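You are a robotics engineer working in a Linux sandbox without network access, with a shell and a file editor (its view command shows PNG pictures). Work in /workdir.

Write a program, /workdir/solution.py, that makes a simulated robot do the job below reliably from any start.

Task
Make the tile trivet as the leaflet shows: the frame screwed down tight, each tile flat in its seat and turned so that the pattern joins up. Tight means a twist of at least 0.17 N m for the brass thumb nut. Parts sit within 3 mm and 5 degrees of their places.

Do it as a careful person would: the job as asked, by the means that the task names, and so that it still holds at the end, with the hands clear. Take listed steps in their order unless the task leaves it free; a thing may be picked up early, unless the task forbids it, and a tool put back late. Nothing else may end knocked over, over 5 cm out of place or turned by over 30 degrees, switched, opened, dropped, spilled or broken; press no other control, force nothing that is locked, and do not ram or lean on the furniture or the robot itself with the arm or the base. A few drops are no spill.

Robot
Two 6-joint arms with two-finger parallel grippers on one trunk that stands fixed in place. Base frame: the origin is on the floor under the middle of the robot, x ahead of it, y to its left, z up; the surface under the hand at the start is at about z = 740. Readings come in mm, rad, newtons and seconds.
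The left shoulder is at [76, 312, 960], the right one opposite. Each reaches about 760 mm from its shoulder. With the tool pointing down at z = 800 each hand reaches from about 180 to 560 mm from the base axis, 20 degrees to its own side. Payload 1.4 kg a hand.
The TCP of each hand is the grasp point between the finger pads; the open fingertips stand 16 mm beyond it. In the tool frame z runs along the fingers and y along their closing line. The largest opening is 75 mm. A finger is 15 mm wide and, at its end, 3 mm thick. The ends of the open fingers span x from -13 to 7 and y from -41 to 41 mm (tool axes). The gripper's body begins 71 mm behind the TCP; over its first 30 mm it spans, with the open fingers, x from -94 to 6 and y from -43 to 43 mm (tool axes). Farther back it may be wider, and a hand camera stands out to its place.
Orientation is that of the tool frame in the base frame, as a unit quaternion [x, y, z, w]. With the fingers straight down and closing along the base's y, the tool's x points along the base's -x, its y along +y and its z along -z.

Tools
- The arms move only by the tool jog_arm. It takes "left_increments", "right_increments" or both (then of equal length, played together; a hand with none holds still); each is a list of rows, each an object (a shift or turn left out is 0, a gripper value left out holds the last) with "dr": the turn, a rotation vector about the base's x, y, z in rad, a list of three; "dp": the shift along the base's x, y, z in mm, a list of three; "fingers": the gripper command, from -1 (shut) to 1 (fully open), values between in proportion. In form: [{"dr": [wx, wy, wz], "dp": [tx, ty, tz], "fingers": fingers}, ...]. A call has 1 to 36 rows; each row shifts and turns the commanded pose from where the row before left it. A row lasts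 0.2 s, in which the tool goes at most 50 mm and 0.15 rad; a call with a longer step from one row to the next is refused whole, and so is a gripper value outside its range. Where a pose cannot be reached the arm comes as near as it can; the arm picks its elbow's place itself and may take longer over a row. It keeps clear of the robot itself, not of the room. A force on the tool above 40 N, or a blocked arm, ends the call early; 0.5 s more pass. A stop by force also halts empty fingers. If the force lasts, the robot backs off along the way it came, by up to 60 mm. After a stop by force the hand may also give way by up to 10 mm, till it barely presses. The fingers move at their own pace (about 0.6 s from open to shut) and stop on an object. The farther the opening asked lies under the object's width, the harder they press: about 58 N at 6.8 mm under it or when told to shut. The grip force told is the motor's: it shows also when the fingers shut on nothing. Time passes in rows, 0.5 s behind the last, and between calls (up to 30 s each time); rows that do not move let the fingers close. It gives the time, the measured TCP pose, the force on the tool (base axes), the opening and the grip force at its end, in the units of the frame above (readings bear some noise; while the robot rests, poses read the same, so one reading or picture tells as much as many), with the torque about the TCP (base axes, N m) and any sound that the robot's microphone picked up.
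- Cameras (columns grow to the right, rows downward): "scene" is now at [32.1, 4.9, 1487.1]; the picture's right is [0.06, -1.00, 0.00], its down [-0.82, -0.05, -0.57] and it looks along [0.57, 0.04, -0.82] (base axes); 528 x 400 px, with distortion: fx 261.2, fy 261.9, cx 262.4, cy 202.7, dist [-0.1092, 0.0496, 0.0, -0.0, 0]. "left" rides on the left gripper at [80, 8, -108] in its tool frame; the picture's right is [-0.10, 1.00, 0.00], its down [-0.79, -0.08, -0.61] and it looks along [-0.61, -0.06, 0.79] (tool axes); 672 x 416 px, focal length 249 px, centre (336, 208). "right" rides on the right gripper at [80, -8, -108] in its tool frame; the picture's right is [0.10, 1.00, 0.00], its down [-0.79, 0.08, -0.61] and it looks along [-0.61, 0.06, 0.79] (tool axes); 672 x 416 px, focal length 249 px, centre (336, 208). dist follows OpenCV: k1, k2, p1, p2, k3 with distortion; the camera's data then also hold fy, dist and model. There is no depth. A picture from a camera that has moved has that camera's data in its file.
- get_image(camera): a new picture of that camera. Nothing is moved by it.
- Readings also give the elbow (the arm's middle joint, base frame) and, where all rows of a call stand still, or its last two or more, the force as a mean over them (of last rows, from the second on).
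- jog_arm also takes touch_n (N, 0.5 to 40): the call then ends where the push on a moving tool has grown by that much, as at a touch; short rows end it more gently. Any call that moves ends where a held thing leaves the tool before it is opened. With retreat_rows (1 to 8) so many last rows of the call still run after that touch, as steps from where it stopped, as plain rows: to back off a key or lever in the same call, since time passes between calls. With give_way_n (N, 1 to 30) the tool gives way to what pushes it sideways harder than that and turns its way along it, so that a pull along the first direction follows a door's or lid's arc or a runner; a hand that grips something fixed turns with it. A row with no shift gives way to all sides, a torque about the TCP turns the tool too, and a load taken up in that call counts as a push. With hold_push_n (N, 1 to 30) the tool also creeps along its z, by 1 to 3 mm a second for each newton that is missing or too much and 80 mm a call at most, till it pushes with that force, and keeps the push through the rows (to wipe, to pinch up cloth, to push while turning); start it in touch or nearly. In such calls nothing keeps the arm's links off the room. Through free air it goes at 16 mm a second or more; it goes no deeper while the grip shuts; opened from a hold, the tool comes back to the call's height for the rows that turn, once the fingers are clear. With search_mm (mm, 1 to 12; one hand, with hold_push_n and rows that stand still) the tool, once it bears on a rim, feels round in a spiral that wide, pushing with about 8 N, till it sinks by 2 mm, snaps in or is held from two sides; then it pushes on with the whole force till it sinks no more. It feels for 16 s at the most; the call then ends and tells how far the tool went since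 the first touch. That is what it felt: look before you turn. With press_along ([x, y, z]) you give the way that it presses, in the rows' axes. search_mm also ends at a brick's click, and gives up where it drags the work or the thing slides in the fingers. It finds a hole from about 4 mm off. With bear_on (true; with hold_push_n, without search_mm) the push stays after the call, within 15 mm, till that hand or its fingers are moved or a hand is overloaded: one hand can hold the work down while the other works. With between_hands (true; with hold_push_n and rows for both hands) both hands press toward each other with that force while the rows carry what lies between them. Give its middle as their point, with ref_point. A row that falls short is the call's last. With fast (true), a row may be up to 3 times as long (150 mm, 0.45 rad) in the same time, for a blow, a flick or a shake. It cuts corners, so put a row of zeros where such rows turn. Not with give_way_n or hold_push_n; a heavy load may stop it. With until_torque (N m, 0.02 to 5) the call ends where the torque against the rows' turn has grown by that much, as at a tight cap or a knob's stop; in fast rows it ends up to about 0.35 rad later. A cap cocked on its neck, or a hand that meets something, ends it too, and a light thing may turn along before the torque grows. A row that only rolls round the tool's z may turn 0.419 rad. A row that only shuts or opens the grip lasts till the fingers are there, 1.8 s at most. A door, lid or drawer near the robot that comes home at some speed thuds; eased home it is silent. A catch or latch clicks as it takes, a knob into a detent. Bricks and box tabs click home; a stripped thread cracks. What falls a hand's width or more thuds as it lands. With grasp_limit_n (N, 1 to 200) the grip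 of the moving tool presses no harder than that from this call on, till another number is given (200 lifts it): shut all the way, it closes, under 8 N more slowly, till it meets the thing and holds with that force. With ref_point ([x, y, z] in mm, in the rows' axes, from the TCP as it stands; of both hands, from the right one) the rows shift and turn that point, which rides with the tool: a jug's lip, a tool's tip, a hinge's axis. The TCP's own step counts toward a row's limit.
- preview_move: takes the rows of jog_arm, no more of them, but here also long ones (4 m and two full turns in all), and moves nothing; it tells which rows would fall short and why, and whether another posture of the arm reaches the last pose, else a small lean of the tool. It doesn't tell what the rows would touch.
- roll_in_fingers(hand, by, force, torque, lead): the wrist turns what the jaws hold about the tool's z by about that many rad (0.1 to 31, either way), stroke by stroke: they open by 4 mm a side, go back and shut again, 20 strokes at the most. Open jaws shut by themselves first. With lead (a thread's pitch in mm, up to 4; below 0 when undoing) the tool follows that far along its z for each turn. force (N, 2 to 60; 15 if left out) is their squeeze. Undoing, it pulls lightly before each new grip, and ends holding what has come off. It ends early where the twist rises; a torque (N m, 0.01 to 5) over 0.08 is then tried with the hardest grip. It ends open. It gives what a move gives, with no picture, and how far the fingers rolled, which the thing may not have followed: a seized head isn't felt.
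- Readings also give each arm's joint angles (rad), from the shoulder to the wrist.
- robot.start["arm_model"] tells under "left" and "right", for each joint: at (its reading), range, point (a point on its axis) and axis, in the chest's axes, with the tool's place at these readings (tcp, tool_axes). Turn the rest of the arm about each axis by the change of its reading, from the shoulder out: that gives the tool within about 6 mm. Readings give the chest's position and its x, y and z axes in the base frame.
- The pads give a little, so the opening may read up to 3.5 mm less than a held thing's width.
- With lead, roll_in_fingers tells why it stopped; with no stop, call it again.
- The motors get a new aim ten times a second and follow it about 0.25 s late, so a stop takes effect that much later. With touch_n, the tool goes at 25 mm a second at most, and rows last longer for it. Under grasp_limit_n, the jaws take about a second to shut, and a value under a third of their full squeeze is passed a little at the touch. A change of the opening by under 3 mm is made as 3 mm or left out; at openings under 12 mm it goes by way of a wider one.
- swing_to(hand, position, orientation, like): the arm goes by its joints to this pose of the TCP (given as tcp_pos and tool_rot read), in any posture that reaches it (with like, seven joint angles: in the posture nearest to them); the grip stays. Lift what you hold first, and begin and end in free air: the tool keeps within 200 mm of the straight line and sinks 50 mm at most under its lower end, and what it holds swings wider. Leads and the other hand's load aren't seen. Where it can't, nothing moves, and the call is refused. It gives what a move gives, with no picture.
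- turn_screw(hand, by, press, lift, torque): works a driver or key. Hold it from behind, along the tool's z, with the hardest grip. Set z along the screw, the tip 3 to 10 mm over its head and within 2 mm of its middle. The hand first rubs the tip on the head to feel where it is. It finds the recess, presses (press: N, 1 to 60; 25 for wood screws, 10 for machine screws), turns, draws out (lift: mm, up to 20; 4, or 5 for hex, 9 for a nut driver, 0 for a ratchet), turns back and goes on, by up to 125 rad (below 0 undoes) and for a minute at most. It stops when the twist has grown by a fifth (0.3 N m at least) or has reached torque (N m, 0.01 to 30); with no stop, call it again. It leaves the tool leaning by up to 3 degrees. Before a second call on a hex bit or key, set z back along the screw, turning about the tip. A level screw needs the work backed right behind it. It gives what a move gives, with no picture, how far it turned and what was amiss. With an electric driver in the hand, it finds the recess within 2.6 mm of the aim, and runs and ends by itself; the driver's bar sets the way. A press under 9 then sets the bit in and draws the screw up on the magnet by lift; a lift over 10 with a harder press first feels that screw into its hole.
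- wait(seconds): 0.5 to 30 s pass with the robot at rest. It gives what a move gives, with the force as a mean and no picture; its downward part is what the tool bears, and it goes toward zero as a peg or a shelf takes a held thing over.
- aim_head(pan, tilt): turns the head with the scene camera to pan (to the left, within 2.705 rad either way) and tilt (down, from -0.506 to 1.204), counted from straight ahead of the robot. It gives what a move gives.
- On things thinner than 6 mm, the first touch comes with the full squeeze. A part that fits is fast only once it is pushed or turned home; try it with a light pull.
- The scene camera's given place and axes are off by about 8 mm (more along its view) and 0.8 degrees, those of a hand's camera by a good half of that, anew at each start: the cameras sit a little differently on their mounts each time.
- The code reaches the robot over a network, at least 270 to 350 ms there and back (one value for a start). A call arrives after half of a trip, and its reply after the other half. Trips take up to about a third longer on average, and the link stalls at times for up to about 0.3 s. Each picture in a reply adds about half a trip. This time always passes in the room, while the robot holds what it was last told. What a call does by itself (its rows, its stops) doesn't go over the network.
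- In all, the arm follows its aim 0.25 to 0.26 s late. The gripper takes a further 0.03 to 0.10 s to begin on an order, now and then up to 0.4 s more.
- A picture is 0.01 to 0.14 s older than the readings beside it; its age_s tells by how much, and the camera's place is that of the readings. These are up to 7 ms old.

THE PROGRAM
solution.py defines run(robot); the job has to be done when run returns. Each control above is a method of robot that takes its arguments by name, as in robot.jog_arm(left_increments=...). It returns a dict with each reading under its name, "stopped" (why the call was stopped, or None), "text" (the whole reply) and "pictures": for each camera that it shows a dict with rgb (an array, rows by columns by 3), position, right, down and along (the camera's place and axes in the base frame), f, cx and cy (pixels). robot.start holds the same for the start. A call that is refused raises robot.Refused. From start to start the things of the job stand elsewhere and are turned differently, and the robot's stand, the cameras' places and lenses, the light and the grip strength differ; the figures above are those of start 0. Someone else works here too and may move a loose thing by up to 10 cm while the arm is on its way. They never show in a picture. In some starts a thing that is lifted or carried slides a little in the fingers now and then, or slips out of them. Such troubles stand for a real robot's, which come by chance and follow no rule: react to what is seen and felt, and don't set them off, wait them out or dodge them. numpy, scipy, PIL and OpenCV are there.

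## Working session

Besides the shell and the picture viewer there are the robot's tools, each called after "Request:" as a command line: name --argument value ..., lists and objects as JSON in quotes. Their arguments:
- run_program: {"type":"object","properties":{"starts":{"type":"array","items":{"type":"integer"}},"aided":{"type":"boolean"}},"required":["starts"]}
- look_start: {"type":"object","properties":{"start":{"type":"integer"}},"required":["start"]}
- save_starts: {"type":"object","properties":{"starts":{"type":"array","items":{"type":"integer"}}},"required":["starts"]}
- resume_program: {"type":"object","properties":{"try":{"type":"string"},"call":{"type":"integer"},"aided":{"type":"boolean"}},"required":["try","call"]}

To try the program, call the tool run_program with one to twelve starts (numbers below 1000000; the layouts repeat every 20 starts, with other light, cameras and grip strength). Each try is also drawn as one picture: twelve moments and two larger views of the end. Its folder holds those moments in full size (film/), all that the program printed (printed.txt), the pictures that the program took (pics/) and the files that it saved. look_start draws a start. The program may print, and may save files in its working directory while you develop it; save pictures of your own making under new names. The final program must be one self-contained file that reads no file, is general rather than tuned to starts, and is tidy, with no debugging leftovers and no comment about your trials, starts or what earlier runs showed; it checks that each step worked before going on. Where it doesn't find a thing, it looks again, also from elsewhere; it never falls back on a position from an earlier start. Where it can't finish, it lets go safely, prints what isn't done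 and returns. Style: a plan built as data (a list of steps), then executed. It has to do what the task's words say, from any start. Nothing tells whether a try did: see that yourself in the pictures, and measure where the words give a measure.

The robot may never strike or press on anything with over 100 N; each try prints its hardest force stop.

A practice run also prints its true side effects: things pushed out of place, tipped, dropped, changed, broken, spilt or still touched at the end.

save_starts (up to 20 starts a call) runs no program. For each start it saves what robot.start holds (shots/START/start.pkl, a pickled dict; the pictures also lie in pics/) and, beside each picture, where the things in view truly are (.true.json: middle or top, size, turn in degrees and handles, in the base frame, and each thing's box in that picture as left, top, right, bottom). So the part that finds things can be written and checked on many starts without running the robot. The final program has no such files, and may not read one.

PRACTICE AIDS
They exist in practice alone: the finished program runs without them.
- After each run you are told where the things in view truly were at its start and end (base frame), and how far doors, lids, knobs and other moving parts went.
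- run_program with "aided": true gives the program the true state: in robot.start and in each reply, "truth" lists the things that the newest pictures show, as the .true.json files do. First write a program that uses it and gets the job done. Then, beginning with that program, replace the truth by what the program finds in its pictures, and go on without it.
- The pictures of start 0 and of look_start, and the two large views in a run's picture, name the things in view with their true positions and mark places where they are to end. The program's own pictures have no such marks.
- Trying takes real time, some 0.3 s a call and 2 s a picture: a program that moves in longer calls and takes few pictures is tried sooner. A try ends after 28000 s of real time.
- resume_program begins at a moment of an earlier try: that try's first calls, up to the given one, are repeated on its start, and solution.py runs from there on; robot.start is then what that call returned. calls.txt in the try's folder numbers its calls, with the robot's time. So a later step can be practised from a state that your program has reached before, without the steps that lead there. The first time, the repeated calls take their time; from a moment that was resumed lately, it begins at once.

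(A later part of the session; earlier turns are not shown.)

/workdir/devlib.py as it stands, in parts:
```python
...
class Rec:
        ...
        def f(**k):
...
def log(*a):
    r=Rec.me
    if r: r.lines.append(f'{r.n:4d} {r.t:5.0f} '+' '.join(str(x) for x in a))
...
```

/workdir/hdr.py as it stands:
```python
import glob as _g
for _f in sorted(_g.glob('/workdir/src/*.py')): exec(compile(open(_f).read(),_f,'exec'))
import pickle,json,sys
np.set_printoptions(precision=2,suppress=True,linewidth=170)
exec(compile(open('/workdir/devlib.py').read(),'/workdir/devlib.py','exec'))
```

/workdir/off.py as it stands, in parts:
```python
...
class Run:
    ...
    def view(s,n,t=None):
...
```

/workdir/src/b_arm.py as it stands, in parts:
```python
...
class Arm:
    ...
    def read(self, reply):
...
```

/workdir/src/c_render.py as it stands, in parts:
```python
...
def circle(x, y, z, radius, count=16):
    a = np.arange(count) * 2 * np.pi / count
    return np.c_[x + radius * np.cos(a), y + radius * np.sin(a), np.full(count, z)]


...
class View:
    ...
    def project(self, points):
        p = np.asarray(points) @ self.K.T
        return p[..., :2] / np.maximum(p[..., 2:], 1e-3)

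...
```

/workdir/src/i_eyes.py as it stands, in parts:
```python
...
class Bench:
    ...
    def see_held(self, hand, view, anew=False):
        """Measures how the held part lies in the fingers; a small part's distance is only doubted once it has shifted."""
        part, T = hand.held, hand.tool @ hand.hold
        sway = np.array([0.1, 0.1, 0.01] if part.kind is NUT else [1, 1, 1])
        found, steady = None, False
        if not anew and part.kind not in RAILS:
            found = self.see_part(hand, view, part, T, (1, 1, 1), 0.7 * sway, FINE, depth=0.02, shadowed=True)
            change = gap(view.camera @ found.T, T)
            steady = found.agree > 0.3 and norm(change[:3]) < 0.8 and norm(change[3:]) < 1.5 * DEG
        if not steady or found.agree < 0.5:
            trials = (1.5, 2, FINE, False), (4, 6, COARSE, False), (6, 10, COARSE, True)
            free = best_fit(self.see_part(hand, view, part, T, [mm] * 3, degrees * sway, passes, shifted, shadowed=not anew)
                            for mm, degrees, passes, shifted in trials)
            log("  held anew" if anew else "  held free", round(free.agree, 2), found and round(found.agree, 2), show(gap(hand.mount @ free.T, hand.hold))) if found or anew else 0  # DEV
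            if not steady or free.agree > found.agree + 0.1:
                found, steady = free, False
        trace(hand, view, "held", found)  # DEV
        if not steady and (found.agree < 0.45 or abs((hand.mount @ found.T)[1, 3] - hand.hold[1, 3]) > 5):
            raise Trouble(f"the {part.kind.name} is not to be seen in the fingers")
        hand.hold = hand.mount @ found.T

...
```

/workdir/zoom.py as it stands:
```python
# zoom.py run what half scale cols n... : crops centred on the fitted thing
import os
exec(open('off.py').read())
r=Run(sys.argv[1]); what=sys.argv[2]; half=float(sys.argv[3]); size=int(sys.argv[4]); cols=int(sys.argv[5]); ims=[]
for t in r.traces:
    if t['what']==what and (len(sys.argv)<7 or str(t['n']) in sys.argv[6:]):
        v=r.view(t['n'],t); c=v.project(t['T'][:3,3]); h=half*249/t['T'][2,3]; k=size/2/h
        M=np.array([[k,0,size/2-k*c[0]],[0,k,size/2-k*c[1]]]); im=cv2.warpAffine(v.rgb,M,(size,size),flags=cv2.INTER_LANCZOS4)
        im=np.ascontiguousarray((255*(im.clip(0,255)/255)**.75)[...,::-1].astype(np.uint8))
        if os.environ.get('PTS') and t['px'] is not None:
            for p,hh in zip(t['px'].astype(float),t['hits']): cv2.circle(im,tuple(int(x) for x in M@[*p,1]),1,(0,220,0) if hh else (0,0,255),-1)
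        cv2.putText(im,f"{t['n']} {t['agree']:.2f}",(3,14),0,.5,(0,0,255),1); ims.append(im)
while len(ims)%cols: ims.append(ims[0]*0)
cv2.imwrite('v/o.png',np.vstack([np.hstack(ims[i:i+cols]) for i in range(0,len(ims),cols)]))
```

```bash
cd /workdir; awk '$1>=1310 && $1<=1420' runs/025_start19/log.txt | grep -v "miss\|tip off\|board moved\|found" | cut -c1-170 | head -n 60; python3 zoom.py 025_start19 seated 70 330 4 1336 1341 1346 1351
```

```text
1313  2654   closed 48.8 58.4
1315  2656   held anew 0.93 None [-0.9 -0.2 0.7 | 0.2 -0.1 0.2]
1315  2656   hold off [0.8 -0.2 0.7 | -0.8 -1.2 0.2] 48.8
1315  2656 INSERT far left tile drop 4.0 slant 0.0
1317  2664   at [-4.0 -4.6 15.8 | -0.1 0.1 -0.5] hold [4.8 -0.2 19.2] 0.76
1319  2666   at [-2.3 -2.1 12.6 | 0.9 -0.5 -0.0] hold [4.8 -0.1 19.2] 0.77
1321  2668   at [-1.4 -1.9 11.3 | 1.0 -0.7 0.1] hold [4.9 -0.2 19.2] 0.78
1323  2670   at [-2.5 -1.3 11.5 | 1.3 -0.5 -0.2] hold [4.8 -0.1 19.2] 0.79
1325  2672   at [-1.1 -7.6 14.0 | -0.6 -0.6 -0.9] hold [4.9 -0.2 19.2] 0.79
1327  2675   at [-0.6 -3.2 13.9 | 0.6 -0.9 -0.4] hold [4.9 -0.1 19.2] 0.78
1329  2676   at [-0.0 -1.8 13.8 | 1.0 -1.1 -0.1] hold [4.9 -0.2 19.2] 0.78
1331  2679   at [-1.9 -0.8 4.4 | 1.2 -0.1 -0.0] hold [4.8 -0.2 19.1] 0.79
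1336  2687   seated [1.5 -4.7 1.7 | -3.5 0.0 -0.1] height 3.3 1.0 true corner [588.0, 75.0, 766.0] yaw-1.0 tilt5
1336  2687 RUB left lean 33
1339  2699   rubbed [5.0 -2.9 1.2 | -0.5 -1.4 -0.5] [-0.8, 1.1, 1.8]
1341  2701   seated [0.3 -1.7 3.7 | -3.7 1.4 -0.6] height 5.9 0.97 true corner [588.0, 75.0, 766.0] yaw-1.0 tilt5
1341  2701 RUB left lean 33
1344  2713   rubbed [2.8 -1.9 -0.6 | 0.1 -0.8 -0.2] [1.9, -0.3, 1.3]
1346  2716   seated [1.8 -4.8 1.9 | -4.0 0.1 0.0] height 3.7 1.0 true corner [589.0, 76.0, 766.0] yaw0.0 tilt5
1346  2716 RUB left lean 33
1349  2727   rubbed [5.0 -3.3 1.3 | -0.5 -1.3 -0.3] [1.5, -0.5, 1.9]
1351  2730   seated [-0.3 -3.5 3.3 | -2.9 0.9 0.5] height 5.0 0.93 true corner [589.0, 76.0, 766.0] yaw0.0 tilt5
1351  2730 TROUBLE lay the far left tile : the far left tile does not sit in its seat 
1361  2755   seated [0.5 -1.6 3.5 | -3.7 1.4 -0.3] height 5.7 0.97 true corner [589.0, 76.0, 766.0] yaw0.0 tilt5
1361  2755 RUB left lean 33
1364  2765   rubbed [3.0 -1.1 -0.5 | -0.3 -0.9 -0.1] [-0.4, 0.6, 0.3]
1366  2768   seated [0.4 -1.8 3.7 | -3.5 1.4 -0.3] height 5.8 0.98 true corner [589.0, 75.0, 766.0] yaw0.0 tilt5
1366  2768 RUB left lean 33
1369  2778   rubbed [3.6 -1.0 -0.6 | -0.2 -0.7 -0.2] [2.9, 0.0, 3.3]
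1371  2781   seated [0.3 -1.7 3.7 | -3.6 1.5 -0.3] height 5.9 0.96 true corner [589.0, 75.0, 766.0] yaw0.0 tilt5
1371  2781 RUB left lean 33
1374  2792   rubbed [4.4 0.1 -0.2 | 0.1 -1.0 0.1] [3.7, -1.2, 1.2]
1376  2795   seated [-0.5 -3.6 3.4 | -2.8 1.1 0.6] height 5.1 0.93 true corner [589.0, 75.0, 766.0] yaw0.0 tilt5
1376  2795 TROUBLE lay the far left tile : the far left tile does not sit in its seat 
1384  2810 TAKE corner tile left lean46 side0 az30 tip[0.  0.  1.5] final cost10.5
1386  2840   with left lean46 side0 az31 tip[0.  0.  1.5] final cost10.5 [631.7 448.4 750.8 | 0.2 -0.5 120.8] true corner [644.0, 433.0, 754.0] yaw121.0 tilt0
1395  2852   closed 48.8 58.2
1397  2854   held anew 0.66 None [-0.1 0.1 0.3 | -0.5 -0.5 -0.4]
1397  2854   hold off [0.2 0.1 -0.5 | 0.1 -0.1 -0.1] 48.8
1397  2854 INSERT far left tile drop 7.0 slant 0.0
1399  2863   at [-0.6 1.0 16.4 | 1.3 0.4 1.2] hold [7.4 0.2 16.6] 0.73
1401  2865   at [0.3 -1.2 16.1 | 0.4 -0.3 -0.0] hold [7.4 0.1 16.6] 0.74
1403  2867   at [0.4 -1.2 16.2 | 0.2 -0.2 -0.0] hold [7.3 0.1 16.6] 0.73
1403  2867   wiggle
1406  2874   at [0.9 -5.4 16.0 | -1.9 0.2 -0.5] hold [7.1 0.1 16.5] 0.71
1406  2874   not in
1408  2876   at [2.0 -5.7 17.4 | -1.6 -0.4 -0.5] hold [7.3 0.0 16.6] 0.71
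1410  2878   at [-0.5 -0.6 17.4 | 0.3 0.5 -0.3] hold [7.3 -0.0 16.6] 0.7
1412  2881   at [0.1 -1.2 16.0 | -0.2 -0.2 0.3] hold [7.3 0.1 16.6] 0.76
1414  2883   at [1.3 -2.7 16.0 | -0.7 -0.2 0.2] hold [7.3 0.0 16.6] 0.74
1414  2883   wiggle
1417  2889   at [1.8 -6.9 15.5 | -2.2 -0.1 -0.2] hold [7.3 0.0 16.6] 0.73
1417  2889   not in
1419  2891   at [1.8 -7.0 15.6 | -2.2 -0.1 -0.3] hold [7.3 -0.0 16.6] 0.73
```

View /workdir/v/o.png

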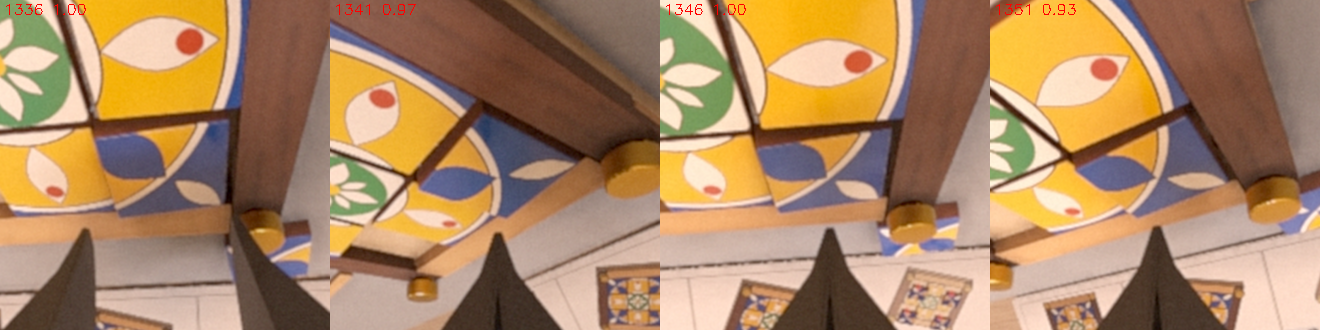

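```bash
cd /workdir; for s in 4 11 14 17; do awk -v s=$s '/ with /{w=$0} /closed/{c=$0} /hold off/{h=$0} /STOPPED.*left the tool/{split(w,a,"cost"); print s": "substr(a[1],1,90)" |"substr(c,12,20)"|"substr(h,1,75)" || "$1" "$6" "$7}' runs/025_start$s/log.txt | sed 's/  */ /g'; done; grep -h "closed" runs/025_start*/log.txt | awk '{print int($5/5)*5}' | sort -n | uniq -c | tr '\n' ' '; for s in 0 1 4 5 11 14 17 19; do grep closed runs/025_start$s/log.txt | awk '{printf "%s ",$5}' | cut -c1-60; echo; done
```

```text
4: 1034 2110 with right lean12 side0 az60 tip[-4.4 0. -2.5] final | closed 22.8 54.8|1043 2124 hold off [-0.6 -0.3 -0.0 | 0.4 -0.5 0.1] 22.8 || 1144 row 22
4: 1258 2705 with right lean33 side0 az90 tip[-1.6 0. -1.5] final | closed 48.6 54.9|1265 2716 hold off [-0.7 0.1 -0.1 | -0.0 -0.1 -0.0] 48.6 || 1266 row 5
11: 466 876 with right lean33 side0 az45 tip[-1.6 0. -2.5] final | closed 22.6 59.3| 478 891 hold off [-0.2 -0.2 -0.7 | 0.8 0.7 -0.4] 22.6 || 479 row 5
11: 792 1536 with right lean48 side0 az-15 tip[ 0. 0. -2.5] final | closed 22.6 59.2| 808 1556 hold off [3.7 -0.3 1.2 | -0.2 0.7 0.1] 22.6 || 809 row 12
14: 72 151 with right lean10 side0 az0 tip[-31.7 0. -2.9] final | closed 23.2 57.8| 85 167 hold off [0.2 -0.1 -0.9 | 0.5 -0.1 -0.2] 23.2 || 86 row 4
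14: 94 196 with right lean22 side0 az0 tip[-30.1 0. -2.9] final | closed 23.0 57.9| 85 167 hold off [0.2 -0.1 -0.9 | 0.5 -0.1 -0.2] 23.2 || 100 row 6
14: 1646 3259 with right lean12 side0 az91 tip[ 4.4 -0. -1.5] final | closed 49.0 58.0|1637 3229 hold off [-1.0 -0.1 0.3 | 0.5 -0.3 0.3] 48.8 || 1657 row 6
14: 1708 3385 with left lean46 side0 az6 tip[0. 0. 1.5] final | closed 48.8 58.1|1717 3398 hold off [0.2 0.3 -0.9 | -0.5 0.3 0.2] 48.8 || 1718 row 7
14: 1827 3698 with right lean24 side0 az90 tip[0. 2.8 1.5] final | closed 48.8 58.3|1838 3712 hold off [-0.5 -0.5 -0.2 | 1.9 1.8 -0.2] 48.8 || 1839 row 6
14: 1869 3788 with right lean33 side0 az89 tip[0. 1.6 1.5] final | closed 48.8 58.2|1878 3803 hold off [0.7 -0.5 -1.0 | 1.6 1.2 -0.4] 48.8 || 1879 row 6
14: 1932 3939 with left lean49 side0 az-33 tip[ 4. -6.9 -2. ] rough to [330. 60.] | closed 49.0 58.1|1944 3956 hold off [-7.3 1.0 13.4 | -5.4 9.4 -3.0] 49.0 || 1945 row 6
14: 1953 3980 with left lean46 side0 az-40 tip[0. 0. 1.5] final | closed 48.8 57.7|1964 3996 hold off [-0.3 0.4 -0.5 | -1.0 0.2 0.1] 48.8 || 1965 row 5
17: 2149 4209 with left lean33 side0 az34 tip[-0. -1.6 1.5] final | closed 48.6 52.3|2158 4221 hold off [0.6 0.1 0.5 | 0.1 0.5 -0.1] 48.6 || 2159 row 10
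      1 30       2 35       7 40      54 50     115 55 58.3 57.4 58.2 57.7 58.3 58.1 58.1 57.3 58.1 57.6 57.9 57.9 

31.1 50.9 51.0 51.0 51.1 51.1 39.3 50.7 50.8 51.2 50.8 51.3 

55.1 55.8 55.1 55.1 55.1 54.3 55.1 55.2 55.2 54.9 54.8 55.0 

55.8 55.9 55.8 56.0 56.1 55.9 56.0 55.6 55.7 56.3 56.2 56.0 

59.4 58.1 58.9 59.2 59.0 58.6 59.3 59.1 58.5 58.9 59.2 

57.7 57.8 57.9 57.9 58.2 58.6 58.2 58.0 58.1 58.1 57.1 57.8 

52.1 51.9 51.3 52.7 51.7 51.7 52.2 51.8 52.0 52.1 51.7 52.2 

58.0 57.7 58.0 59.1 58.1 58.2 58.2 57.8 58.0 58.1 58.0 57.7 
```

```bash
cd /workdir; awk '$1>=455 && $1<=530 || $1>=735' runs/025_start11/log.txt | grep -v "miss\|tip off\|board moved\|found [^t]\|felt\| end \|turned\|weak seated\|   at " | cut -c1-185 | grep -v "seated.*thumb\|seated.*brass" | head -n 90
```

```text
 455   849   closed 24.1 58.6
 457   851   held anew 0.68 None [4.1 2.4 -5.8 | 0.0 0.1 0.0]
 457   851   hold off [2.9 2.4 -4.3 | -3.0 0.5 1.1] 24.1
 460   861   weak held 0.55 78
 464   869 TAKE thumb nut right lean33 side0 az45 tip[-1.6  0.  -2.5] final cost3.7
 466   876   with right lean33 side0 az45 tip[-1.6  0.  -2.5] final cost3.7 [339.9 -55.7 745.0 | -0.0 0.0 104.7] true brass  [341.0, -74.0, 748.0] yaw50.0 tilt0
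 476   889   closed 22.6 59.3
 478   891   held anew 1.0 None [0.0 -0.2 -0.8 | -0.0 0.0 0.0]
 478   891   hold off [-0.2 -0.2 -0.7 | 0.8 0.7 -0.4] 22.6
 478   891 INSERT far right nut drop 0 slant 0.0
 479   893 STOPPED stopped in row 5 (right hand): the held thing left the tool; the commanded pose is now the measured one
 479   893 TROUBLE put on the far right nut : the right arm was stopped in row 5 (right hand): the held thing left the tool; the commanded pose is now the measured one 
 482   897 DROPPED thumb nut [338.5 -65.  828.8]
 485   904   found thumb nut 0.72 [ 702.1 -436.8  756. ] 0 
 485   904   found thumb nut 0.69 [ 532.2 -463.9  748. ] 0 
 485   904   found thumb nut 0.57 [340.6 -56.5 748. ] 0 astray
 485   904 TAKE thumb nut right lean40 side0 az45 tip[-0.7  0.  -2.5] final cost4.3
 487   919   odd 0.85 0.74 82
 487   919   with right lean40 side0 az45 tip[-0.7  0.  -2.5] final cost4.3 [343.6 -54.1 745.4 | 0.1 0.0 0.0] true brass  [346.0, -72.0, 748.0] yaw41.0 tilt0
 494   930   closed 22.6 59.1
 496   932   held anew 0.92 None [-0.1 -0.2 0.1 | 0.0 0.1 -0.0]
 496   932   hold off [0.4 -0.2 -0.2 | -0.3 -0.5 0.2] 22.6
 496   932 INSERT far right nut drop 0 slant 0.0
 508   949   wiggle
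 516   962 CHECKPOINT 516 put on the far right nut
 516   962 TIGHTEN far right nut right 56 -60 lean 48
 735  1430   closed 22.2 58.9
 737  1432   held anew 0.9 None [0.9 0.1 -1.6 | 0.0 -0.1 -0.0]
 737  1432   hold off [1.3 0.1 -2.6 | -0.1 0.1 -0.0] 22.2
 737  1432 INSERT near left nut drop 0 slant 0.0
 747  1444   wiggle
 750  1451   wiggle
 753  1457   not in
 759  1463   wiggle
 762  1469   wiggle
 765  1476   not in
 771  1482   wiggle
 774  1488   wiggle
 777  1494   not in
 778  1496 TROUBLE put on the near left nut : the thumb nut does not go in 
 781  1501 ASIDE thumb nut [332.6  60.2 758.9]
 790  1522   found thumb nut 0.71 [ 702.1 -436.8  756. ] 0 
 790  1522   found thumb nut 0.56 [336.6  62.5 748. ] 0 
 790  1522 TAKE thumb nut right lean44 side0 az-15 tip[-0.1  0.  -2.5] final cost4.8
 792  1536   with right lean48 side0 az-15 tip[ 0.   0.  -2.5] final cost5.1 [706.4 -445.0 757.5 | 0.0 -0.0 0.0] true brass  [623.0, -117.0, 777.0] yaw-35.0 tilt0
 806  1554   closed 22.6 59.2
 808  1556   held anew 1.0 None [0.7 -0.3 -0.9 | 0.0 0.0 -0.0]
 808  1556   hold off [3.7 -0.3 1.2 | -0.2 0.7 0.1] 22.6
 808  1556 INSERT near left nut drop 0 slant 0.0
 809  1560 STOPPED stopped in row 12 (right hand): the held thing left the tool; the commanded pose is now the measured one
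 809  1560 TROUBLE put on the near left nut : the right arm was stopped in row 12 (right hand): the held thing left the tool; the commanded pose is now the measured one 
 812  1564 DROPPED thumb nut [ 688.6 -256.2  829.4]
 815  1570   found thumb nut 0.7 [ 648.3 -285.2  756. ] 0 astray
 815  1570   found thumb nut 0.55 [336.6  62.5 748. ] 0 
 815  1570 TAKE thumb nut right lean40 side0 az0 tip[-0.7  0.  -2.5] final cost4.3
 817  1584   odd 0.77 0.92 81
 817  1584 TAKE thumb nut right lean-37 side0 az51 tip[-6.3  0.   1.6] rough to [290. -60.] cost8.7
 819  1592 TROUBLE put on the near left nut : no hand can take the thumb nut 
 827  1607   found thumb nut 0.7 [ 648.3 -285.2  756. ] 0 astray
 827  1607   found thumb nut 0.55 [336.6  62.5 748. ] 0 
 827  1607 TAKE thumb nut right lean40 side0 az0 tip[-0.7  0.  -2.5] final cost4.3
 829  1620   odd 0.8 0.89 81
 829  1620 TAKE thumb nut right lean-37 side0 az51 tip[-6.3  0.   1.6] rough to [290. -60.] cost8.3
 831  1628 TROUBLE put on the near left nut : no hand can take the thumb nut 
 839  1643   found thumb nut 0.7 [ 648.3 -285.2  756. ] 0 astray
 839  1643   found thumb nut 0.56 [336.6  62.5 748. ] 0 
 839  1643 TAKE thumb nut right lean40 side0 az0 tip[-0.7  0.  -2.5] final cost4.3
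 841  1656   odd 0.79 0.87 82
 841  1656   with right lean40 side0 az-0 tip[-0.7  0.  -2.5] final cost5.7 [656.5 -295.2 751.6 | 0.1 -1.0 -0.0] true brass  [623.0, -117.0, 777.0] yaw-35.0 tilt0
 843  1660   odd 0.74 0.91 82
 843  1660 TROUBLE put on the near left nut : the thumb nut has been moved 
 852  1677   found thumb nut 0.7 [ 648.3 -285.2  756. ] 0 astray
 852  1677   found thumb nut 0.56 [336.6  62.5 748. ] 0 
 852  1677 TAKE thumb nut right lean44 side0 az0 tip[-0.1  0.  -2.5] final cost4.6
 854  1691   odd 0.82 0.92 82
 854  1691 TROUBLE put on the near left nut : no hand can take the thumb nut 
 860  1703 CHECKPOINT 860 let go
 861  1708 CHECKPOINT 861 take the hands away
 861  1708 cpu 126
```

```bash
cd /workdir; awk '$1>=440 && $1<=455 || $1>=722 && $1<=752' runs/025_start11/log.txt | grep -v "miss\|board moved\|found [^t]\|felt\| end \|turned\|weak seated" | cut -c1-175 | head -n 48; python3 zoom.py 025_start11 part 45 260 5 817 819 829 831 843
```

```text
 441   825   odd 0.8 0.99 82
 441   825   with right lean-37 side0 az4 tip[-6.3  0.   1.6] rough to [330. -60.] cost7.8 [395.5 -389.4 750.6 | 3.1 -81.7 2.7] true brass  [395.0, -400.0, 751.0] yaw-82.0 til
 443   831   tip off [-3.9 -0.7 1.0 | 1.0 1.8 0.7]
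 445   833   odd 0.85 0.91 82
 445   833   tip off [-1.5 -1.7 15.6 | 0.2 1.4 -2.0]
 447   837   tip off [-0.0 1.0 -2.5 | -1.3 -0.1 -14.1]
 450   841   tip off [-5.7 -3.1 1.5 | 1.0 -1.8 4.0]
 452   843   tip off [-2.2 -1.5 -1.9 | -2.8 0.2 -15.4]
 455   849   closed 24.1 58.6
 722  1414   with left lean12 side0 az-45 tip[-4.4  0.  -2.5] final cost3.0 [336.2 -57.4 746.5 | -0.0 -0.0 104.8] true brass  [340.0, -70.0, 748.0] yaw105.0 tilt180
 724  1417   tip off [-0.4 -2.4 -0.4 | 0.0 -0.1 0.1]
 726  1420   tip off [0.8 0.1 -0.9 | -0.1 -0.2 0.1]
 728  1422   tip off [0.7 -0.2 -1.0 | -0.1 -0.2 0.0]
 731  1425   tip off [0.4 -0.4 -1.0 | -0.2 -0.1 -0.3]
 734  1428   tip off [0.4 -0.4 -1.0 | -0.2 -0.0 -0.0]
 735  1430   closed 22.2 58.9
 737  1432   held anew 0.9 None [0.9 0.1 -1.6 | 0.0 -0.1 -0.0]
 737  1432   hold off [1.3 0.1 -2.6 | -0.1 0.1 -0.0] 22.2
 737  1432 INSERT near left nut drop 0 slant 0.0
 739  1437   at [0.8 -0.1 14.3 | 0.4 -0.1 1.0] hold [2.5 0.2 11.8] 1.45
 741  1439   at [2.4 0.1 12.4 | 0.4 -0.5 0.7] hold [2.5 0.3 11.8] 1.45
 743  1440   at [2.2 -0.1 12.4 | 0.4 -0.4 1.0] hold [2.5 0.3 11.9] 1.45
 745  1442   at [1.2 -0.0 12.5 | 0.4 -0.2 1.0] hold [2.5 0.3 11.8] 1.45
 747  1444   at [-0.1 0.0 9.2 | 0.5 0.3 1.0] hold [2.4 0.2 11.8] 1.45
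 747  1444   wiggle
 750  1451   at [-0.0 -0.1 9.2 | 0.5 0.3 1.0] hold [2.4 0.1 11.8] 1.45
 750  1451   wiggle
```

View /workdir/v/o.png

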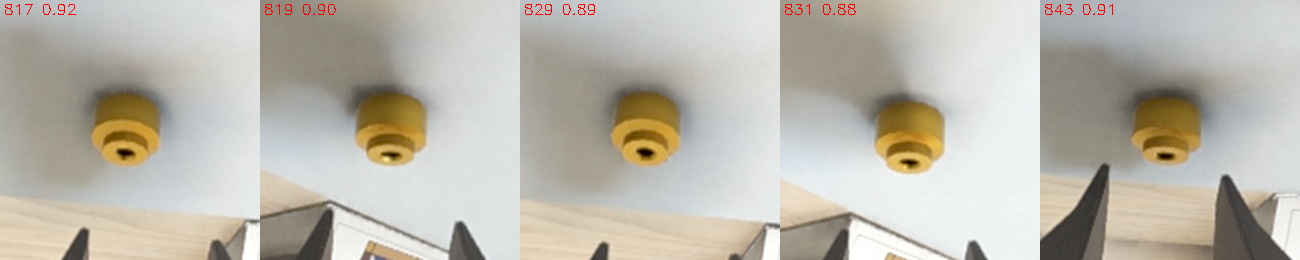

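```bash
cd /workdir; grep -n "TAKE\|with " runs/025_start11/log.txt | awk '$2>=400 && $2<=730' | cut -c1-210; PTS=1 python3 zoom.py 025_start11 part 36 220 6 441 445 466 $(awk '/ with /&&$1>690&&$1<730{printf "%s ",$1}' runs/025_start11/log.txt) 724 728; cp v/o.png v/a.png; python3 zoom.py 025_start11 held 36 220 6 457 460 478 737 739 747; python3 - <<'E'
import cv2,numpy as np
a=cv2.imread('/workdir/v/a.png');b=cv2.imread('/workdir/v/o.png')
w=max(a.shape[1],b.shape[1]); f=lambda x: np.pad(x,((0,0),(0,w-x.shape[1]),(0,0)))
cv2.imwrite('/workdir/v/o.png',np.vstack([f(a),f(b)]))
E
```

```text
309: 438   814 TAKE thumb nut right lean33 side0 az-15 tip[-1.6  0.  -2.5] final cost3.7
311: 441   825   with right lean-37 side0 az4 tip[-6.3  0.   1.6] rough to [330. -60.] cost7.8 [395.5 -389.4 750.6 | 3.1 -81.7 2.7] true brass  [395.0, -400.0, 751.0] yaw-82.0 tilt82
322: 464   869 TAKE thumb nut right lean33 side0 az45 tip[-1.6  0.  -2.5] final cost3.7
323: 466   876   with right lean33 side0 az45 tip[-1.6  0.  -2.5] final cost3.7 [339.9 -55.7 745.0 | -0.0 0.0 104.7] true brass  [341.0, -74.0, 748.0] yaw50.0 tilt0
348: 485   904 TAKE thumb nut right lean40 side0 az45 tip[-0.7  0.  -2.5] final cost4.3
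350: 487   919   with right lean40 side0 az45 tip[-0.7  0.  -2.5] final cost4.3 [343.6 -54.1 745.4 | 0.1 0.0 0.0] true brass  [346.0, -72.0, 748.0] yaw41.0 tilt0
470: 694  1341 TAKE thumb nut right lean24 side0 az-75 tip[-2.8  0.  -2.5] final cost3.3
472: 696  1349   with right lean-37 side0 az-94 tip[-6.3  0.   1.6] rough to [330. -60.] cost7.1 [535.2 -480.2 749.2 | -63.4 64.2 67.9] true brass  [535.0, -484.0, 751.0] yaw81.0 tilt82
486: 719  1398 TAKE thumb nut left lean12 side0 az-60 tip[-4.4  0.  -2.5] final cost3.0
487: 722  1414   with left lean12 side0 az-45 tip[-4.4  0.  -2.5] final cost3.0 [336.2 -57.4 746.5 | -0.0 -0.0 104.8] true brass  [340.0, -70.0, 748.0] yaw105.0 tilt180
```

View /workdir/v/o.png

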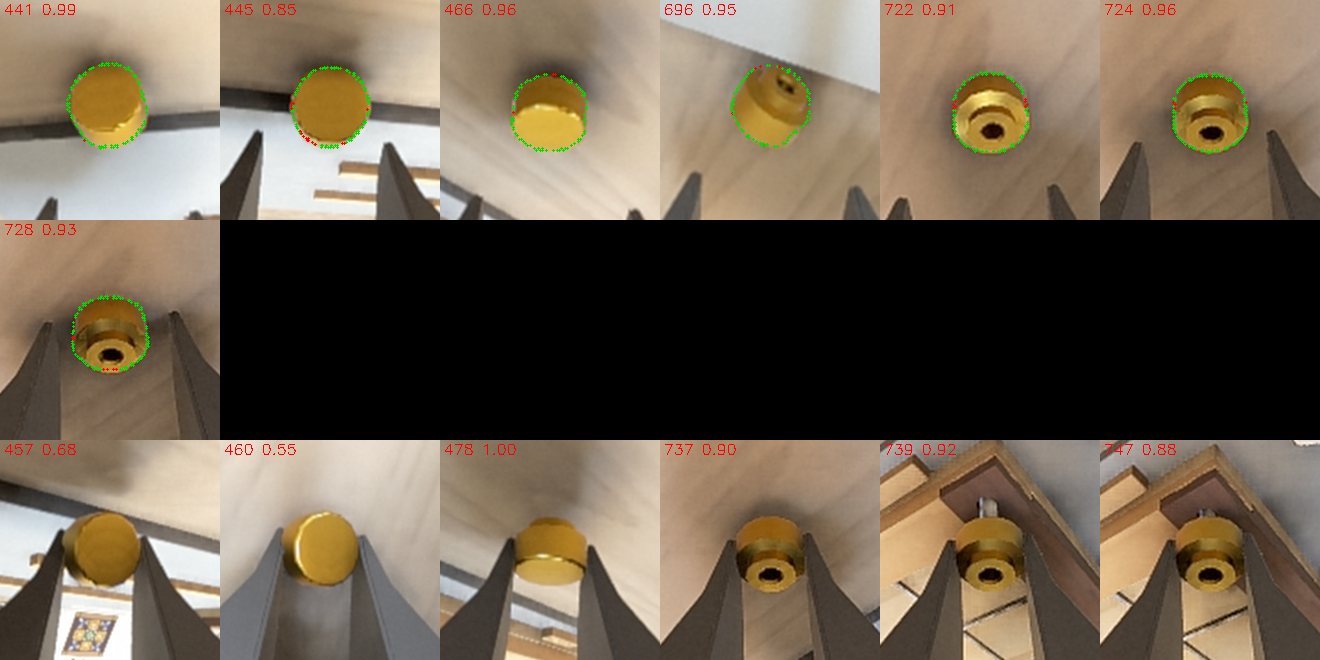

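```bash
cd /workdir; cat > ins.py <<'E'
# ins.py RUN word : one line per insertion
import sys,glob,re
for d in sorted(glob.glob(f'runs/{sys.argv[1]}_start*'),key=lambda d:int(d.split('start')[1])):
    L=open(d+'/log.txt').read().split('\n'); cur=None
    for l in L:
        if ' with ' in l: w=' '.join(l.split()[3:5])
        if 'INSERT' in l: cur=[d.split('start')[1],l.split()[0],' '.join(l.split()[3:-4]),w]; ev=''; n=0; ag=[]; q=0
        elif cur:
            if '  at [' in l: n+=1; q=l.split()[-1]
            if 'wiggle' in l: ev+='w'
            if 'not in' in l and 'TROUBLE' not in l: ev+='N'
            if 'RUB' in l: ev+='R'
            if 'held free' in l: ev+='f'
            if 'TROUBLE' in l or 'CHECKPOINT' in l:
                if sys.argv[2] in cur[2] and (len(sys.argv)<4 or 'N' in ev or 'TROUBLE' in l): print(*cur,'q2',q,'looks',n,re.sub('f{3,}','F',ev),'OK' if 'CHECK' in l else 'FAIL')
                cur=None
E
python3 ins.py 025 nut | column -c 200
```

```text
bash: column: command not found
Exception ignored on flushing sys.stdout:
BrokenPipeError: [Errno 32] Broken pipe
```

```bash
cd /workdir; python3 ins.py 025 nut | paste - - ; python3 ins.py 025 rail | paste - -
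```

```text
0 284 far left nut left lean33 q2 0.9 looks 6 w OK	0 485 far right nut right lean33 q2 1.0 looks 18 w OK
0 720 near left nut right lean24 q2 0.92 looks 5 w OK	0 846 near right nut right lean40 q2 2.15 looks 7 w OK
1 292 far left nut right lean48 q2 0.98 looks 7 ww OK	1 649 far right nut right lean40 q2 1.24 looks 10 w OK
1 855 near left nut right lean44 q2 1.89 looks 6  OK	1 995 near right nut right lean12 q2 1.61 looks 20 wwNwwNwwN FAIL
1 1093 near right nut right lean24 q2 1.91 looks 5 w OK	4 230 far left nut right lean44 q2 0.86 looks 19 wwNwwNwwN FAIL
4 296 far left nut right lean48 q2 1.24 looks 4 ff FAIL	4 330 far left nut left lean44 q2 0.98 looks 6 w OK
4 617 far right nut right lean33 q2 1.12 looks 5  OK	4 801 near left nut right lean40 q2 1.84 looks 30 NwwNwN FAIL
4 888 near left nut right lean12 q2 1.02 looks 5  OK	4 1043 near right nut right lean12 q2 1.68 looks 5  OK
5 263 far left nut right lean44 q2 0.88 looks 6 w OK	5 705 far right nut right lean33 q2 1.13 looks 6  OK
5 897 near left nut right lean12 q2 1.03 looks 6 w OK	5 1046 near right nut right lean40 q2 2.25 looks 24 wwNwwNwwN FAIL
5 1126 near right nut right lean12 q2 1.69 looks 10  OK	11 238 far left nut right lean48 q2 0.87 looks 9 w OK
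11 478 far right nut right lean33 q2 0 looks 0  FAIL	11 496 far right nut right lean40 q2 1.3 looks 8 w OK
11 737 near left nut left lean12 q2 1.45 looks 17 wwNwwNwwN FAIL	11 808 near left nut right lean48 q2 0 looks 0  FAIL
14 418 far left nut right lean48 q2 0.88 looks 16 fw OK	14 855 far right nut right lean33 q2 0.89 looks 7  OK
14 1073 near left nut right lean24 q2 1.32 looks 5  OK	14 1229 near right nut right lean48 q2 2.4 looks 30 FwNwfNfwwN FAIL
14 1322 near right nut right lean12 q2 1.57 looks 5  OK	17 671 far left nut left lean48 q2 1.73 looks 11 ffw OK
17 906 far right nut right lean40 q2 0.92 looks 20 wwNwwNwwN FAIL	17 976 far right nut right lean44 q2 1.07 looks 28 wwNwwNwN FAIL
17 1070 far right nut right lean48 q2 1.33 looks 5 f FAIL	17 1103 far right nut left lean44 q2 0.99 looks 17 wwNwwNwwN FAIL
17 1172 far right nut left lean40 q2 0.8 looks 3  OK	17 1417 near left nut left lean12 q2 1.75 looks 22 wwNwwNwwN FAIL
17 1492 near left nut left lean0 q2 1.42 looks 7 ww OK	17 1819 near right nut right lean12 q2 1.21 looks 3  OK
19 226 far left nut left lean33 q2 1.01 looks 7 w OK	19 414 far right nut right lean40 q2 1.19 looks 28 wwNwNwwN FAIL
19 500 far right nut right lean44 q2 1.23 looks 13 wNwNwN FAIL	19 560 far right nut right lean33 q2 0.55 looks 10 w OK
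19 796 near left nut left lean12 q2 1.58 looks 14 wwNw OK	19 980 near right nut right lean12 q2 1.39 looks 5  OK
0 51 far rail right lean44 q2 0.89 looks 7 w OK	0 79 near rail right lean10 q2 1.18 looks 10 w OK
0 122 left rail right lean44 q2 1.02 looks 33 www OK	0 209 right rail right lean10 q2 1.06 looks 17 wwN OK
1 71 far rail right lean34 q2 0.91 looks 5 w OK	1 102 near rail right lean10 q2 1.46 looks 9  OK
1 143 left rail right lean22 q2 0.93 looks 31 wwNwwN OK	1 220 right rail right lean10 q2 1.15 looks 19 wwNRRR OK
4 56 far rail right lean34 q2 0.9 looks 6  OK	4 85 near rail right lean10 q2 1.5 looks 8  OK
4 118 left rail right lean22 q2 0.87 looks 16 wwN OK	4 174 right rail right lean10 q2 1.35 looks 11 RR OK
5 58 far rail right lean34 q2 0.85 looks 5 w OK	5 88 near rail right lean10 q2 1.51 looks 7  OK
5 122 left rail right lean22 q2 0.85 looks 16 w OK	5 169 right rail right lean10 q2 1.23 looks 25 wwNwwNwRRR OK
11 51 far rail right lean44 q2 0.88 looks 10 w OK	11 94 near rail right lean10 q2 1.44 looks 11 w OK
11 134 left rail right lean34 q2 1.02 looks 10  OK	11 165 right rail right lean10 q2 1.16 looks 27 wwNwwNw OK
14 57 far rail right lean34 q2 0.86 looks 4 w OK	14 85 near rail right lean10 q2 0 looks 0  FAIL
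14 121 near rail right lean34 q2 1.65 looks 9 R OK	14 165 left rail right lean34 q2 1.25 looks 14 www OK
14 213 right rail right lean10 q2 0.85 looks 30 wwNwwNN FAIL	14 299 right rail right lean22 q2 1.5 looks 43 wwNwwNwwNwwNww OK
17 112 far rail left lean44 q2 0.92 looks 11  OK	17 158 near rail right lean22 q2 1.25 looks 19  OK
17 243 left rail left lean22 q2 1.63 looks 22 wwwNwwNwwN FAIL	17 317 left rail left lean44 q2 2.25 looks 20 wwNwwNwwN FAIL
17 387 left rail left lean10 q2 1.4 looks 15  OK	17 429 right rail right lean22 q2 1.14 looks 25 wwNwwNwwN FAIL
17 506 right rail right lean22 q2 1.25 looks 30 wwwNwwNwwN FAIL	17 600 right rail left lean22 q2 1.15 looks 21 wwNww OK
19 55 far rail left lean44 q2 0.87 looks 5 w OK	19 85 near rail right lean10 q2 1.13 looks 5  OK
19 109 left rail right lean44 q2 0.87 looks 10 wRR OK	19 161 right rail right lean22 q2 1.3 looks 12 w OK
```

```bash
cd /workdir; awk '$1>=230 && $1<=272' runs/025_start4/log.txt | grep -v "miss" | cut -c1-120 | head -n 24;  awk '$1>=1040 && $1<=1066' runs/025_start5/log.txt | grep -v "miss" | cut -c1-120 | head -n 18; awk '$1>=1410 && $1<=1440' runs/025_start17/log.txt | grep -v "miss" | cut -c1-120 | head -n 18; cat zoom.py | head -30
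```

```text
 230   408   held anew 0.9 None [1.9 -0.7 -3.6 | 0.0 -0.1 -0.0]
 230   408   hold off [3.8 -0.7 -6.4 | 0.2 0.3 -0.1] 22.4
 230   408 INSERT far left nut drop 0 slant 0.0
 232   415   at [-2.3 4.8 11.2 | 0.7 0.8 0.5] hold [8.1 -0.6 8.0] 0.85
 234   417   at [-0.9 0.2 11.8 | -0.1 0.5 -1.1] hold [8.2 -0.7 8.1] 0.85
 236   419   at [0.6 0.3 12.6 | -0.1 0.2 -1.0] hold [8.2 -0.6 8.1] 0.85
 238   422   at [0.4 0.2 10.8 | -0.2 0.3 -1.1] hold [8.2 -0.7 8.1] 0.85
 238   422   wiggle
 241   428   at [2.6 0.4 11.0 | -0.1 -0.2 -1.1] hold [8.0 -0.6 8.0] 0.85
 241   428   wiggle
 244   435   at [5.7 0.9 7.0 | -0.2 -0.9 -1.0] hold [8.3 -0.7 8.1] 0.85
 244   435   not in
 246   437   at [7.1 0.9 12.9 | -0.2 -1.3 -1.0] hold [8.0 -0.7 8.0] 0.85
 248   440   at [0.6 -0.3 10.8 | -0.3 0.4 -1.8] hold [8.2 -0.7 8.1] 0.85
 250   442   at [0.7 -0.2 11.0 | -0.3 0.4 -1.8] hold [8.0 -0.7 8.0] 0.85
 250   442   wiggle
 253   449   at [3.1 -0.1 10.8 | -0.3 -0.2 -1.9] hold [8.2 -0.6 8.1] 0.85
 253   449   wiggle
 256   456   at [5.7 -2.9 6.0 | -0.9 -0.6 -2.3] hold [8.1 -0.5 8.0] 0.85
 256   456   not in
 258   458   at [6.8 -3.3 13.0 | -0.8 -1.1 -2.3] hold [8.1 -0.8 8.1] 0.86
 260   460   at [1.5 -1.6 10.9 | -0.5 0.4 -2.0] hold [8.1 -0.7 8.0] 0.86
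 262   462   at [1.5 -1.0 10.9 | -0.4 0.4 -1.8] hold [8.1 -0.7 8.0] 0.86
 264   465   at [1.3 -0.2 10.9 | 0.2 0.5 -2.4] hold [8.1 -0.6 8.0] 0.86
1040  2006   odd 0.82 0.63 83
1040  2006   tip off [-0.3 -0.2 -2.6 | 0.7 0.6 -0.1]
1043  2010   tip off [1.1 -0.7 -0.3 | -0.7 0.4 -0.2]
1044  2013   closed 22.7 55.6
1046  2015   held anew 0.97 None [2.6 -0.1 -5.8 | 0.0 -0.1 -0.0]
1046  2015   hold off [3.8 -0.1 -6.8 | -0.7 -0.2 0.3] 22.7
1046  2015 INSERT near right nut drop 0 slant 0.0
1048  2023   at [-1.5 0.6 14.6 | 0.5 0.6 0.8] hold [8.0 -0.4 8.0] 2.27
1050  2026   at [-0.4 0.0 11.6 | 0.0 0.6 1.4] hold [8.0 -0.4 8.0] 2.27
1052  2027   at [-0.3 0.1 11.6 | 0.1 0.6 1.4] hold [8.0 -0.4 8.0] 2.27
1054  2029   at [-0.1 -0.2 11.8 | -0.0 0.6 1.6] hold [8.0 -0.4 8.0] 2.27
1056  2031   at [-0.0 -0.2 11.8 | -0.0 0.7 1.5] hold [8.0 -0.4 8.0] 2.27
1058  2033   at [0.1 -0.0 11.9 | -0.0 0.7 1.5] hold [8.0 -0.4 8.0] 2.27
1060  2034   at [0.1 -0.0 12.0 | -0.0 0.7 1.5] hold [7.9 -0.3 7.9] 2.27
1062  2036   at [0.7 -0.2 12.2 | -0.0 0.6 1.5] hold [8.1 -0.4 8.1] 2.27
1064  2038   at [0.7 -0.0 11.6 | -0.0 0.7 1.5] hold [8.0 -0.4 8.0] 2.27
1064  2038   wiggle
1410  2709   tip off [2.4 -0.5 -1.4 | 0.3 -0.1 -0.1]
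1412  2712   odd 0.78 0.81 83
1412  2712   tip off [2.2 -0.9 0.3 | 0.0 -0.2 -0.0]
1414  2714   odd 0.84 0.85 83
1414  2714   tip off [-1.2 0.5 0.1 | 0.4 0.6 -0.0]
1415  2718   closed 22.4 51.8
1417  2720   held anew 0.82 None [0.0 -0.1 -0.4 | -0.0 -0.0 0.0]
1417  2720   hold off [-0.5 -0.1 -0.0 | -0.3 -0.6 0.1] 22.4
1417  2720 INSERT near left nut drop 0 slant 0.0
1419  2725   at [1.1 -2.7 16.9 | 0.2 0.1 -0.4] hold [0.7 0.2 14.5] 1.72
1421  2728   at [-0.3 -0.1 9.7 | 0.8 0.8 -3.4] hold [0.8 0.1 14.5] 1.72
1423  2729   at [0.0 -0.1 10.1 | 0.8 0.7 -3.5] hold [0.8 0.1 14.5] 1.72
1425  2732   at [0.2 0.8 7.2 | 1.0 1.1 -3.7] hold [0.8 0.1 14.5] 1.72
1425  2732   wiggle
1428  2738   at [0.2 0.8 7.2 | 1.0 1.1 -3.7] hold [0.7 0.1 14.5] 1.72
1428  2738   wiggle
1431  2744   at [0.2 0.7 7.2 | 1.1 1.2 -3.6] hold [0.7 0.1 14.5] 1.72
1431  2744   not in
# zoom.py run what half scale cols n... : crops centred on the fitted thing
import os
exec(open('off.py').read())
r=Run(sys.argv[1]); what=sys.argv[2]; half=float(sys.argv[3]); size=int(sys.argv[4]); cols=int(sys.argv[5]); ims=[]
for t in r.traces:
    if t['what']==what and (len(sys.argv)<7 or str(t['n']) in sys.argv[6:]):
        v=r.view(t['n'],t); c=v.project(t['T'][:3,3]); h=half*249/t['T'][2,3]; k=size/2/h
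        M=np.array([[k,0,size/2-k*c[0]],[0,k,size/2-k*c[1]]]); im=cv2.warpAffine(v.rgb,M,(size,size),flags=cv2.INTER_LANCZOS4)
        im=np.ascontiguousarray((255*(im.clip(0,255)/255)**.75)[...,::-1].astype(np.uint8))
        if os.environ.get('PTS') and t['px'] is not None:
            for p,hh in zip(t['px'].astype(float),t['hits']): cv2.circle(im,tuple(int(x) for x in M@[*p,1]),1,(0,220,0) if hh else (0,0,255),-1)
        cv2.putText(im,f"{t['n']} {t['agree']:.2f}",(3,14),0,.5,(0,0,255),1); ims.append(im)
while len(ims)%cols: ims.append(ims[0]*0)
cv2.imwrite('v/o.png',np.vstack([np.hstack(ims[i:i+cols]) for i in range(0,len(ims),cols)]))
```

```bash
cd /workdir; cat > zz.py <<'E'
# zz.py what half size cols RUN:n,n RUN:n ...  : zooms from several runs in one picture
import os
exec(open('off.py').read())
what=sys.argv[1].split(','); half=float(sys.argv[2]); size=int(sys.argv[3]); cols=int(sys.argv[4]); ims=[]
for a in sys.argv[5:]:
    name,ns=a.split(':'); r=Run(name); ns=ns.split(',')
    for t in r.traces:
        if t['what'] in what and str(t['n']) in ns:
            v=r.view(t['n'],t); c=v.project(t['T'][:3,3]); h=half*249/t['T'][2,3]; k=size/2/h
            M=np.array([[k,0,size/2-k*c[0]],[0,k,size/2-k*c[1]]]); im=cv2.warpAffine(v.rgb,M,(size,size),flags=cv2.INTER_LANCZOS4)
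            im=np.ascontiguousarray((255*(im.clip(0,255)/255)**.75)[...,::-1].astype(np.uint8))
            if os.environ.get('PTS') and t['px'] is not None:
                for p,hh in zip(t['px'].astype(float),t['hits']): cv2.circle(im,tuple(int(x) for x in M@[*p,1]),1,(0,220,0) if hh else (0,0,255),-1)
            cv2.putText(im,f"{name.split('start')[1]}:{t['n']} {t['agree']:.2f}",(3,14),0,.5,(0,0,255),1); ims.append(im)
while len(ims)%cols: ims.append(ims[0]*0)
cv2.imwrite('v/o.png',np.vstack([np.hstack(ims[i:i+cols]) for i in range(0,len(ims),cols)]))
E
cat off.py; for s in 0 1 4 5 11 14 17 19; do grep -B2 "INSERT.*nut" runs/025_start$s/log.txt | grep "held anew" | awk -v s=$s '{printf "%s:%s %s %s %s %s; ",s,$1,$5,$7,$8,$9}'; echo; done; PTS=1 python3 zz.py held 20 260 5 025_start4:230,238,330,801 025_start5:1046,263 025_start17:906,1103 025_start19:414,226
```

```text
# offline access to a run's pictures
exec(open('/workdir/hdr.py').read())
import glob
class Run:
    def __init__(s,name):
        s.d=d=glob.glob(f'/workdir/runs/{name}')[0]; s.R=R=pickle.load(open(d+'/rec.pkl','rb'))
        files=sorted((f for f in glob.glob(d+'/pics/*.png') if not f.split('/')[-1].startswith('000')),key=lambda f:int(f.split('/')[-1].split('_')[0]))
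        s.calls=[c for c in R['calls'] if isinstance(c[2],dict)]
        ns=[i+1 for i,c in enumerate(s.calls) if c[0]=='get_image']; s.F=dict(zip(ns,files[len(files)-len(ns):])); s.traces=R['traces']
    def view(s,n,t=None):
        c=s.calls[n-1]; p=dict(c[2]['pictures'][c[1]['camera']]); p['rgb']=cv2.imread(s.F[n])[...,::-1]
        v=make_view(p)
        t=t or next((t for t in s.traces if t['n']==n),None)
        if t:
            v.camera=t['camera']; v.clear[BODY_ROW:]=False; fingers=np.zeros(v.clear.shape,np.uint8)
            for points in finger_points(t['opening']):
                cv2.fillConvexPoly(fingers,np.int32(np.rint(cv2.convexHull(np.float32(v.project(apply(inv(t['mount']),points)))))),1)
            v.clear&=cv2.dilate(fingers,np.ones((3,3)))==0
        return v
    def at(s,n): return {t['what']:t for t in s.traces if t['n']==n}
0:284 1.0 [0.2 -0.1 -0.7; 0:485 1.0 [0.2 -0.1 0.0; 0:720 1.0 [-0.5 -0.1 0.4; 0:846 0.98 [1.3 -0.1 -2.7; 
1:292 0.75 [-0.4 -0.0 0.8; 1:649 0.98 [1.0 -0.4 -1.7; 1:855 0.93 [1.4 -0.5 -3.2; 1:995 1.0 [-0.4 -0.2 0.9; 1:1093 1.0 [-0.6 -0.3 1.3; 
4:230 0.9 [1.9 -0.7 -3.6; 4:296 0.9 [-8.3 1.9 11.2; 4:330 0.96 [-0.3 -0.0 0.3; 4:617 0.93 [0.3 -0.4 -0.8; 4:801 0.93 [2.7 -0.7 -5.3; 4:888 1.0 [0.7 -0.3 -0.7; 4:1043 0.98 [0.7 -0.3 -0.8; 
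5:263 0.97 [1.1 -0.2 -1.3; 5:705 1.0 [0.3 -0.3 -0.5; 5:897 1.0 [-0.2 -0.2 0.8; 5:1046 0.97 [2.6 -0.1 -5.8; 5:1126 0.96 [-0.1 -0.2 0.6; 
11:238 0.95 [-0.1 -0.4 -0.7; 11:478 1.0 [0.0 -0.2 -0.8; 11:496 0.92 [-0.1 -0.2 0.1; 11:737 0.9 [0.9 0.1 -1.6; 11:808 1.0 [0.7 -0.3 -0.9; 
14:418 0.81 [-6.1 0.5 8.9; 14:855 0.98 [0.1 -0.2 -0.5; 14:1073 1.0 [-0.2 0.0 0.6; 14:1229 0.82 [0.7 -0.4 -1.2; 14:1322 0.98 [-0.7 -0.6 1.4; 
17:671 0.84 [-7.9 1.2 13.1; 17:906 1.0 [1.2 -0.2 -2.2; 17:976 1.0 [1.2 -0.1 -2.3; 17:1070 0.8 [-8.2 1.7 11.7; 17:1103 0.7 [0.7 0.1 -1.5; 17:1172 1.0 [0.8 0.1 -1.3; 17:1417 0.82 [0.0 -0.1 -0.4; 17:1492 1.0 [-1.7 -0.1 2.9; 17:1819 0.98 [-0.6 -0.2 1.2; 
19:226 0.98 [-0.2 0.1 -0.3; 19:414 0.96 [1.5 -0.4 -3.0; 19:500 0.97 [1.5 -0.2 -3.3; 19:560 0.81 [3.2 0.8 -3.2; 19:796 0.95 [0.0 0.5 0.2; 19:980 0.96 [-0.6 -0.2 1.0; 
```

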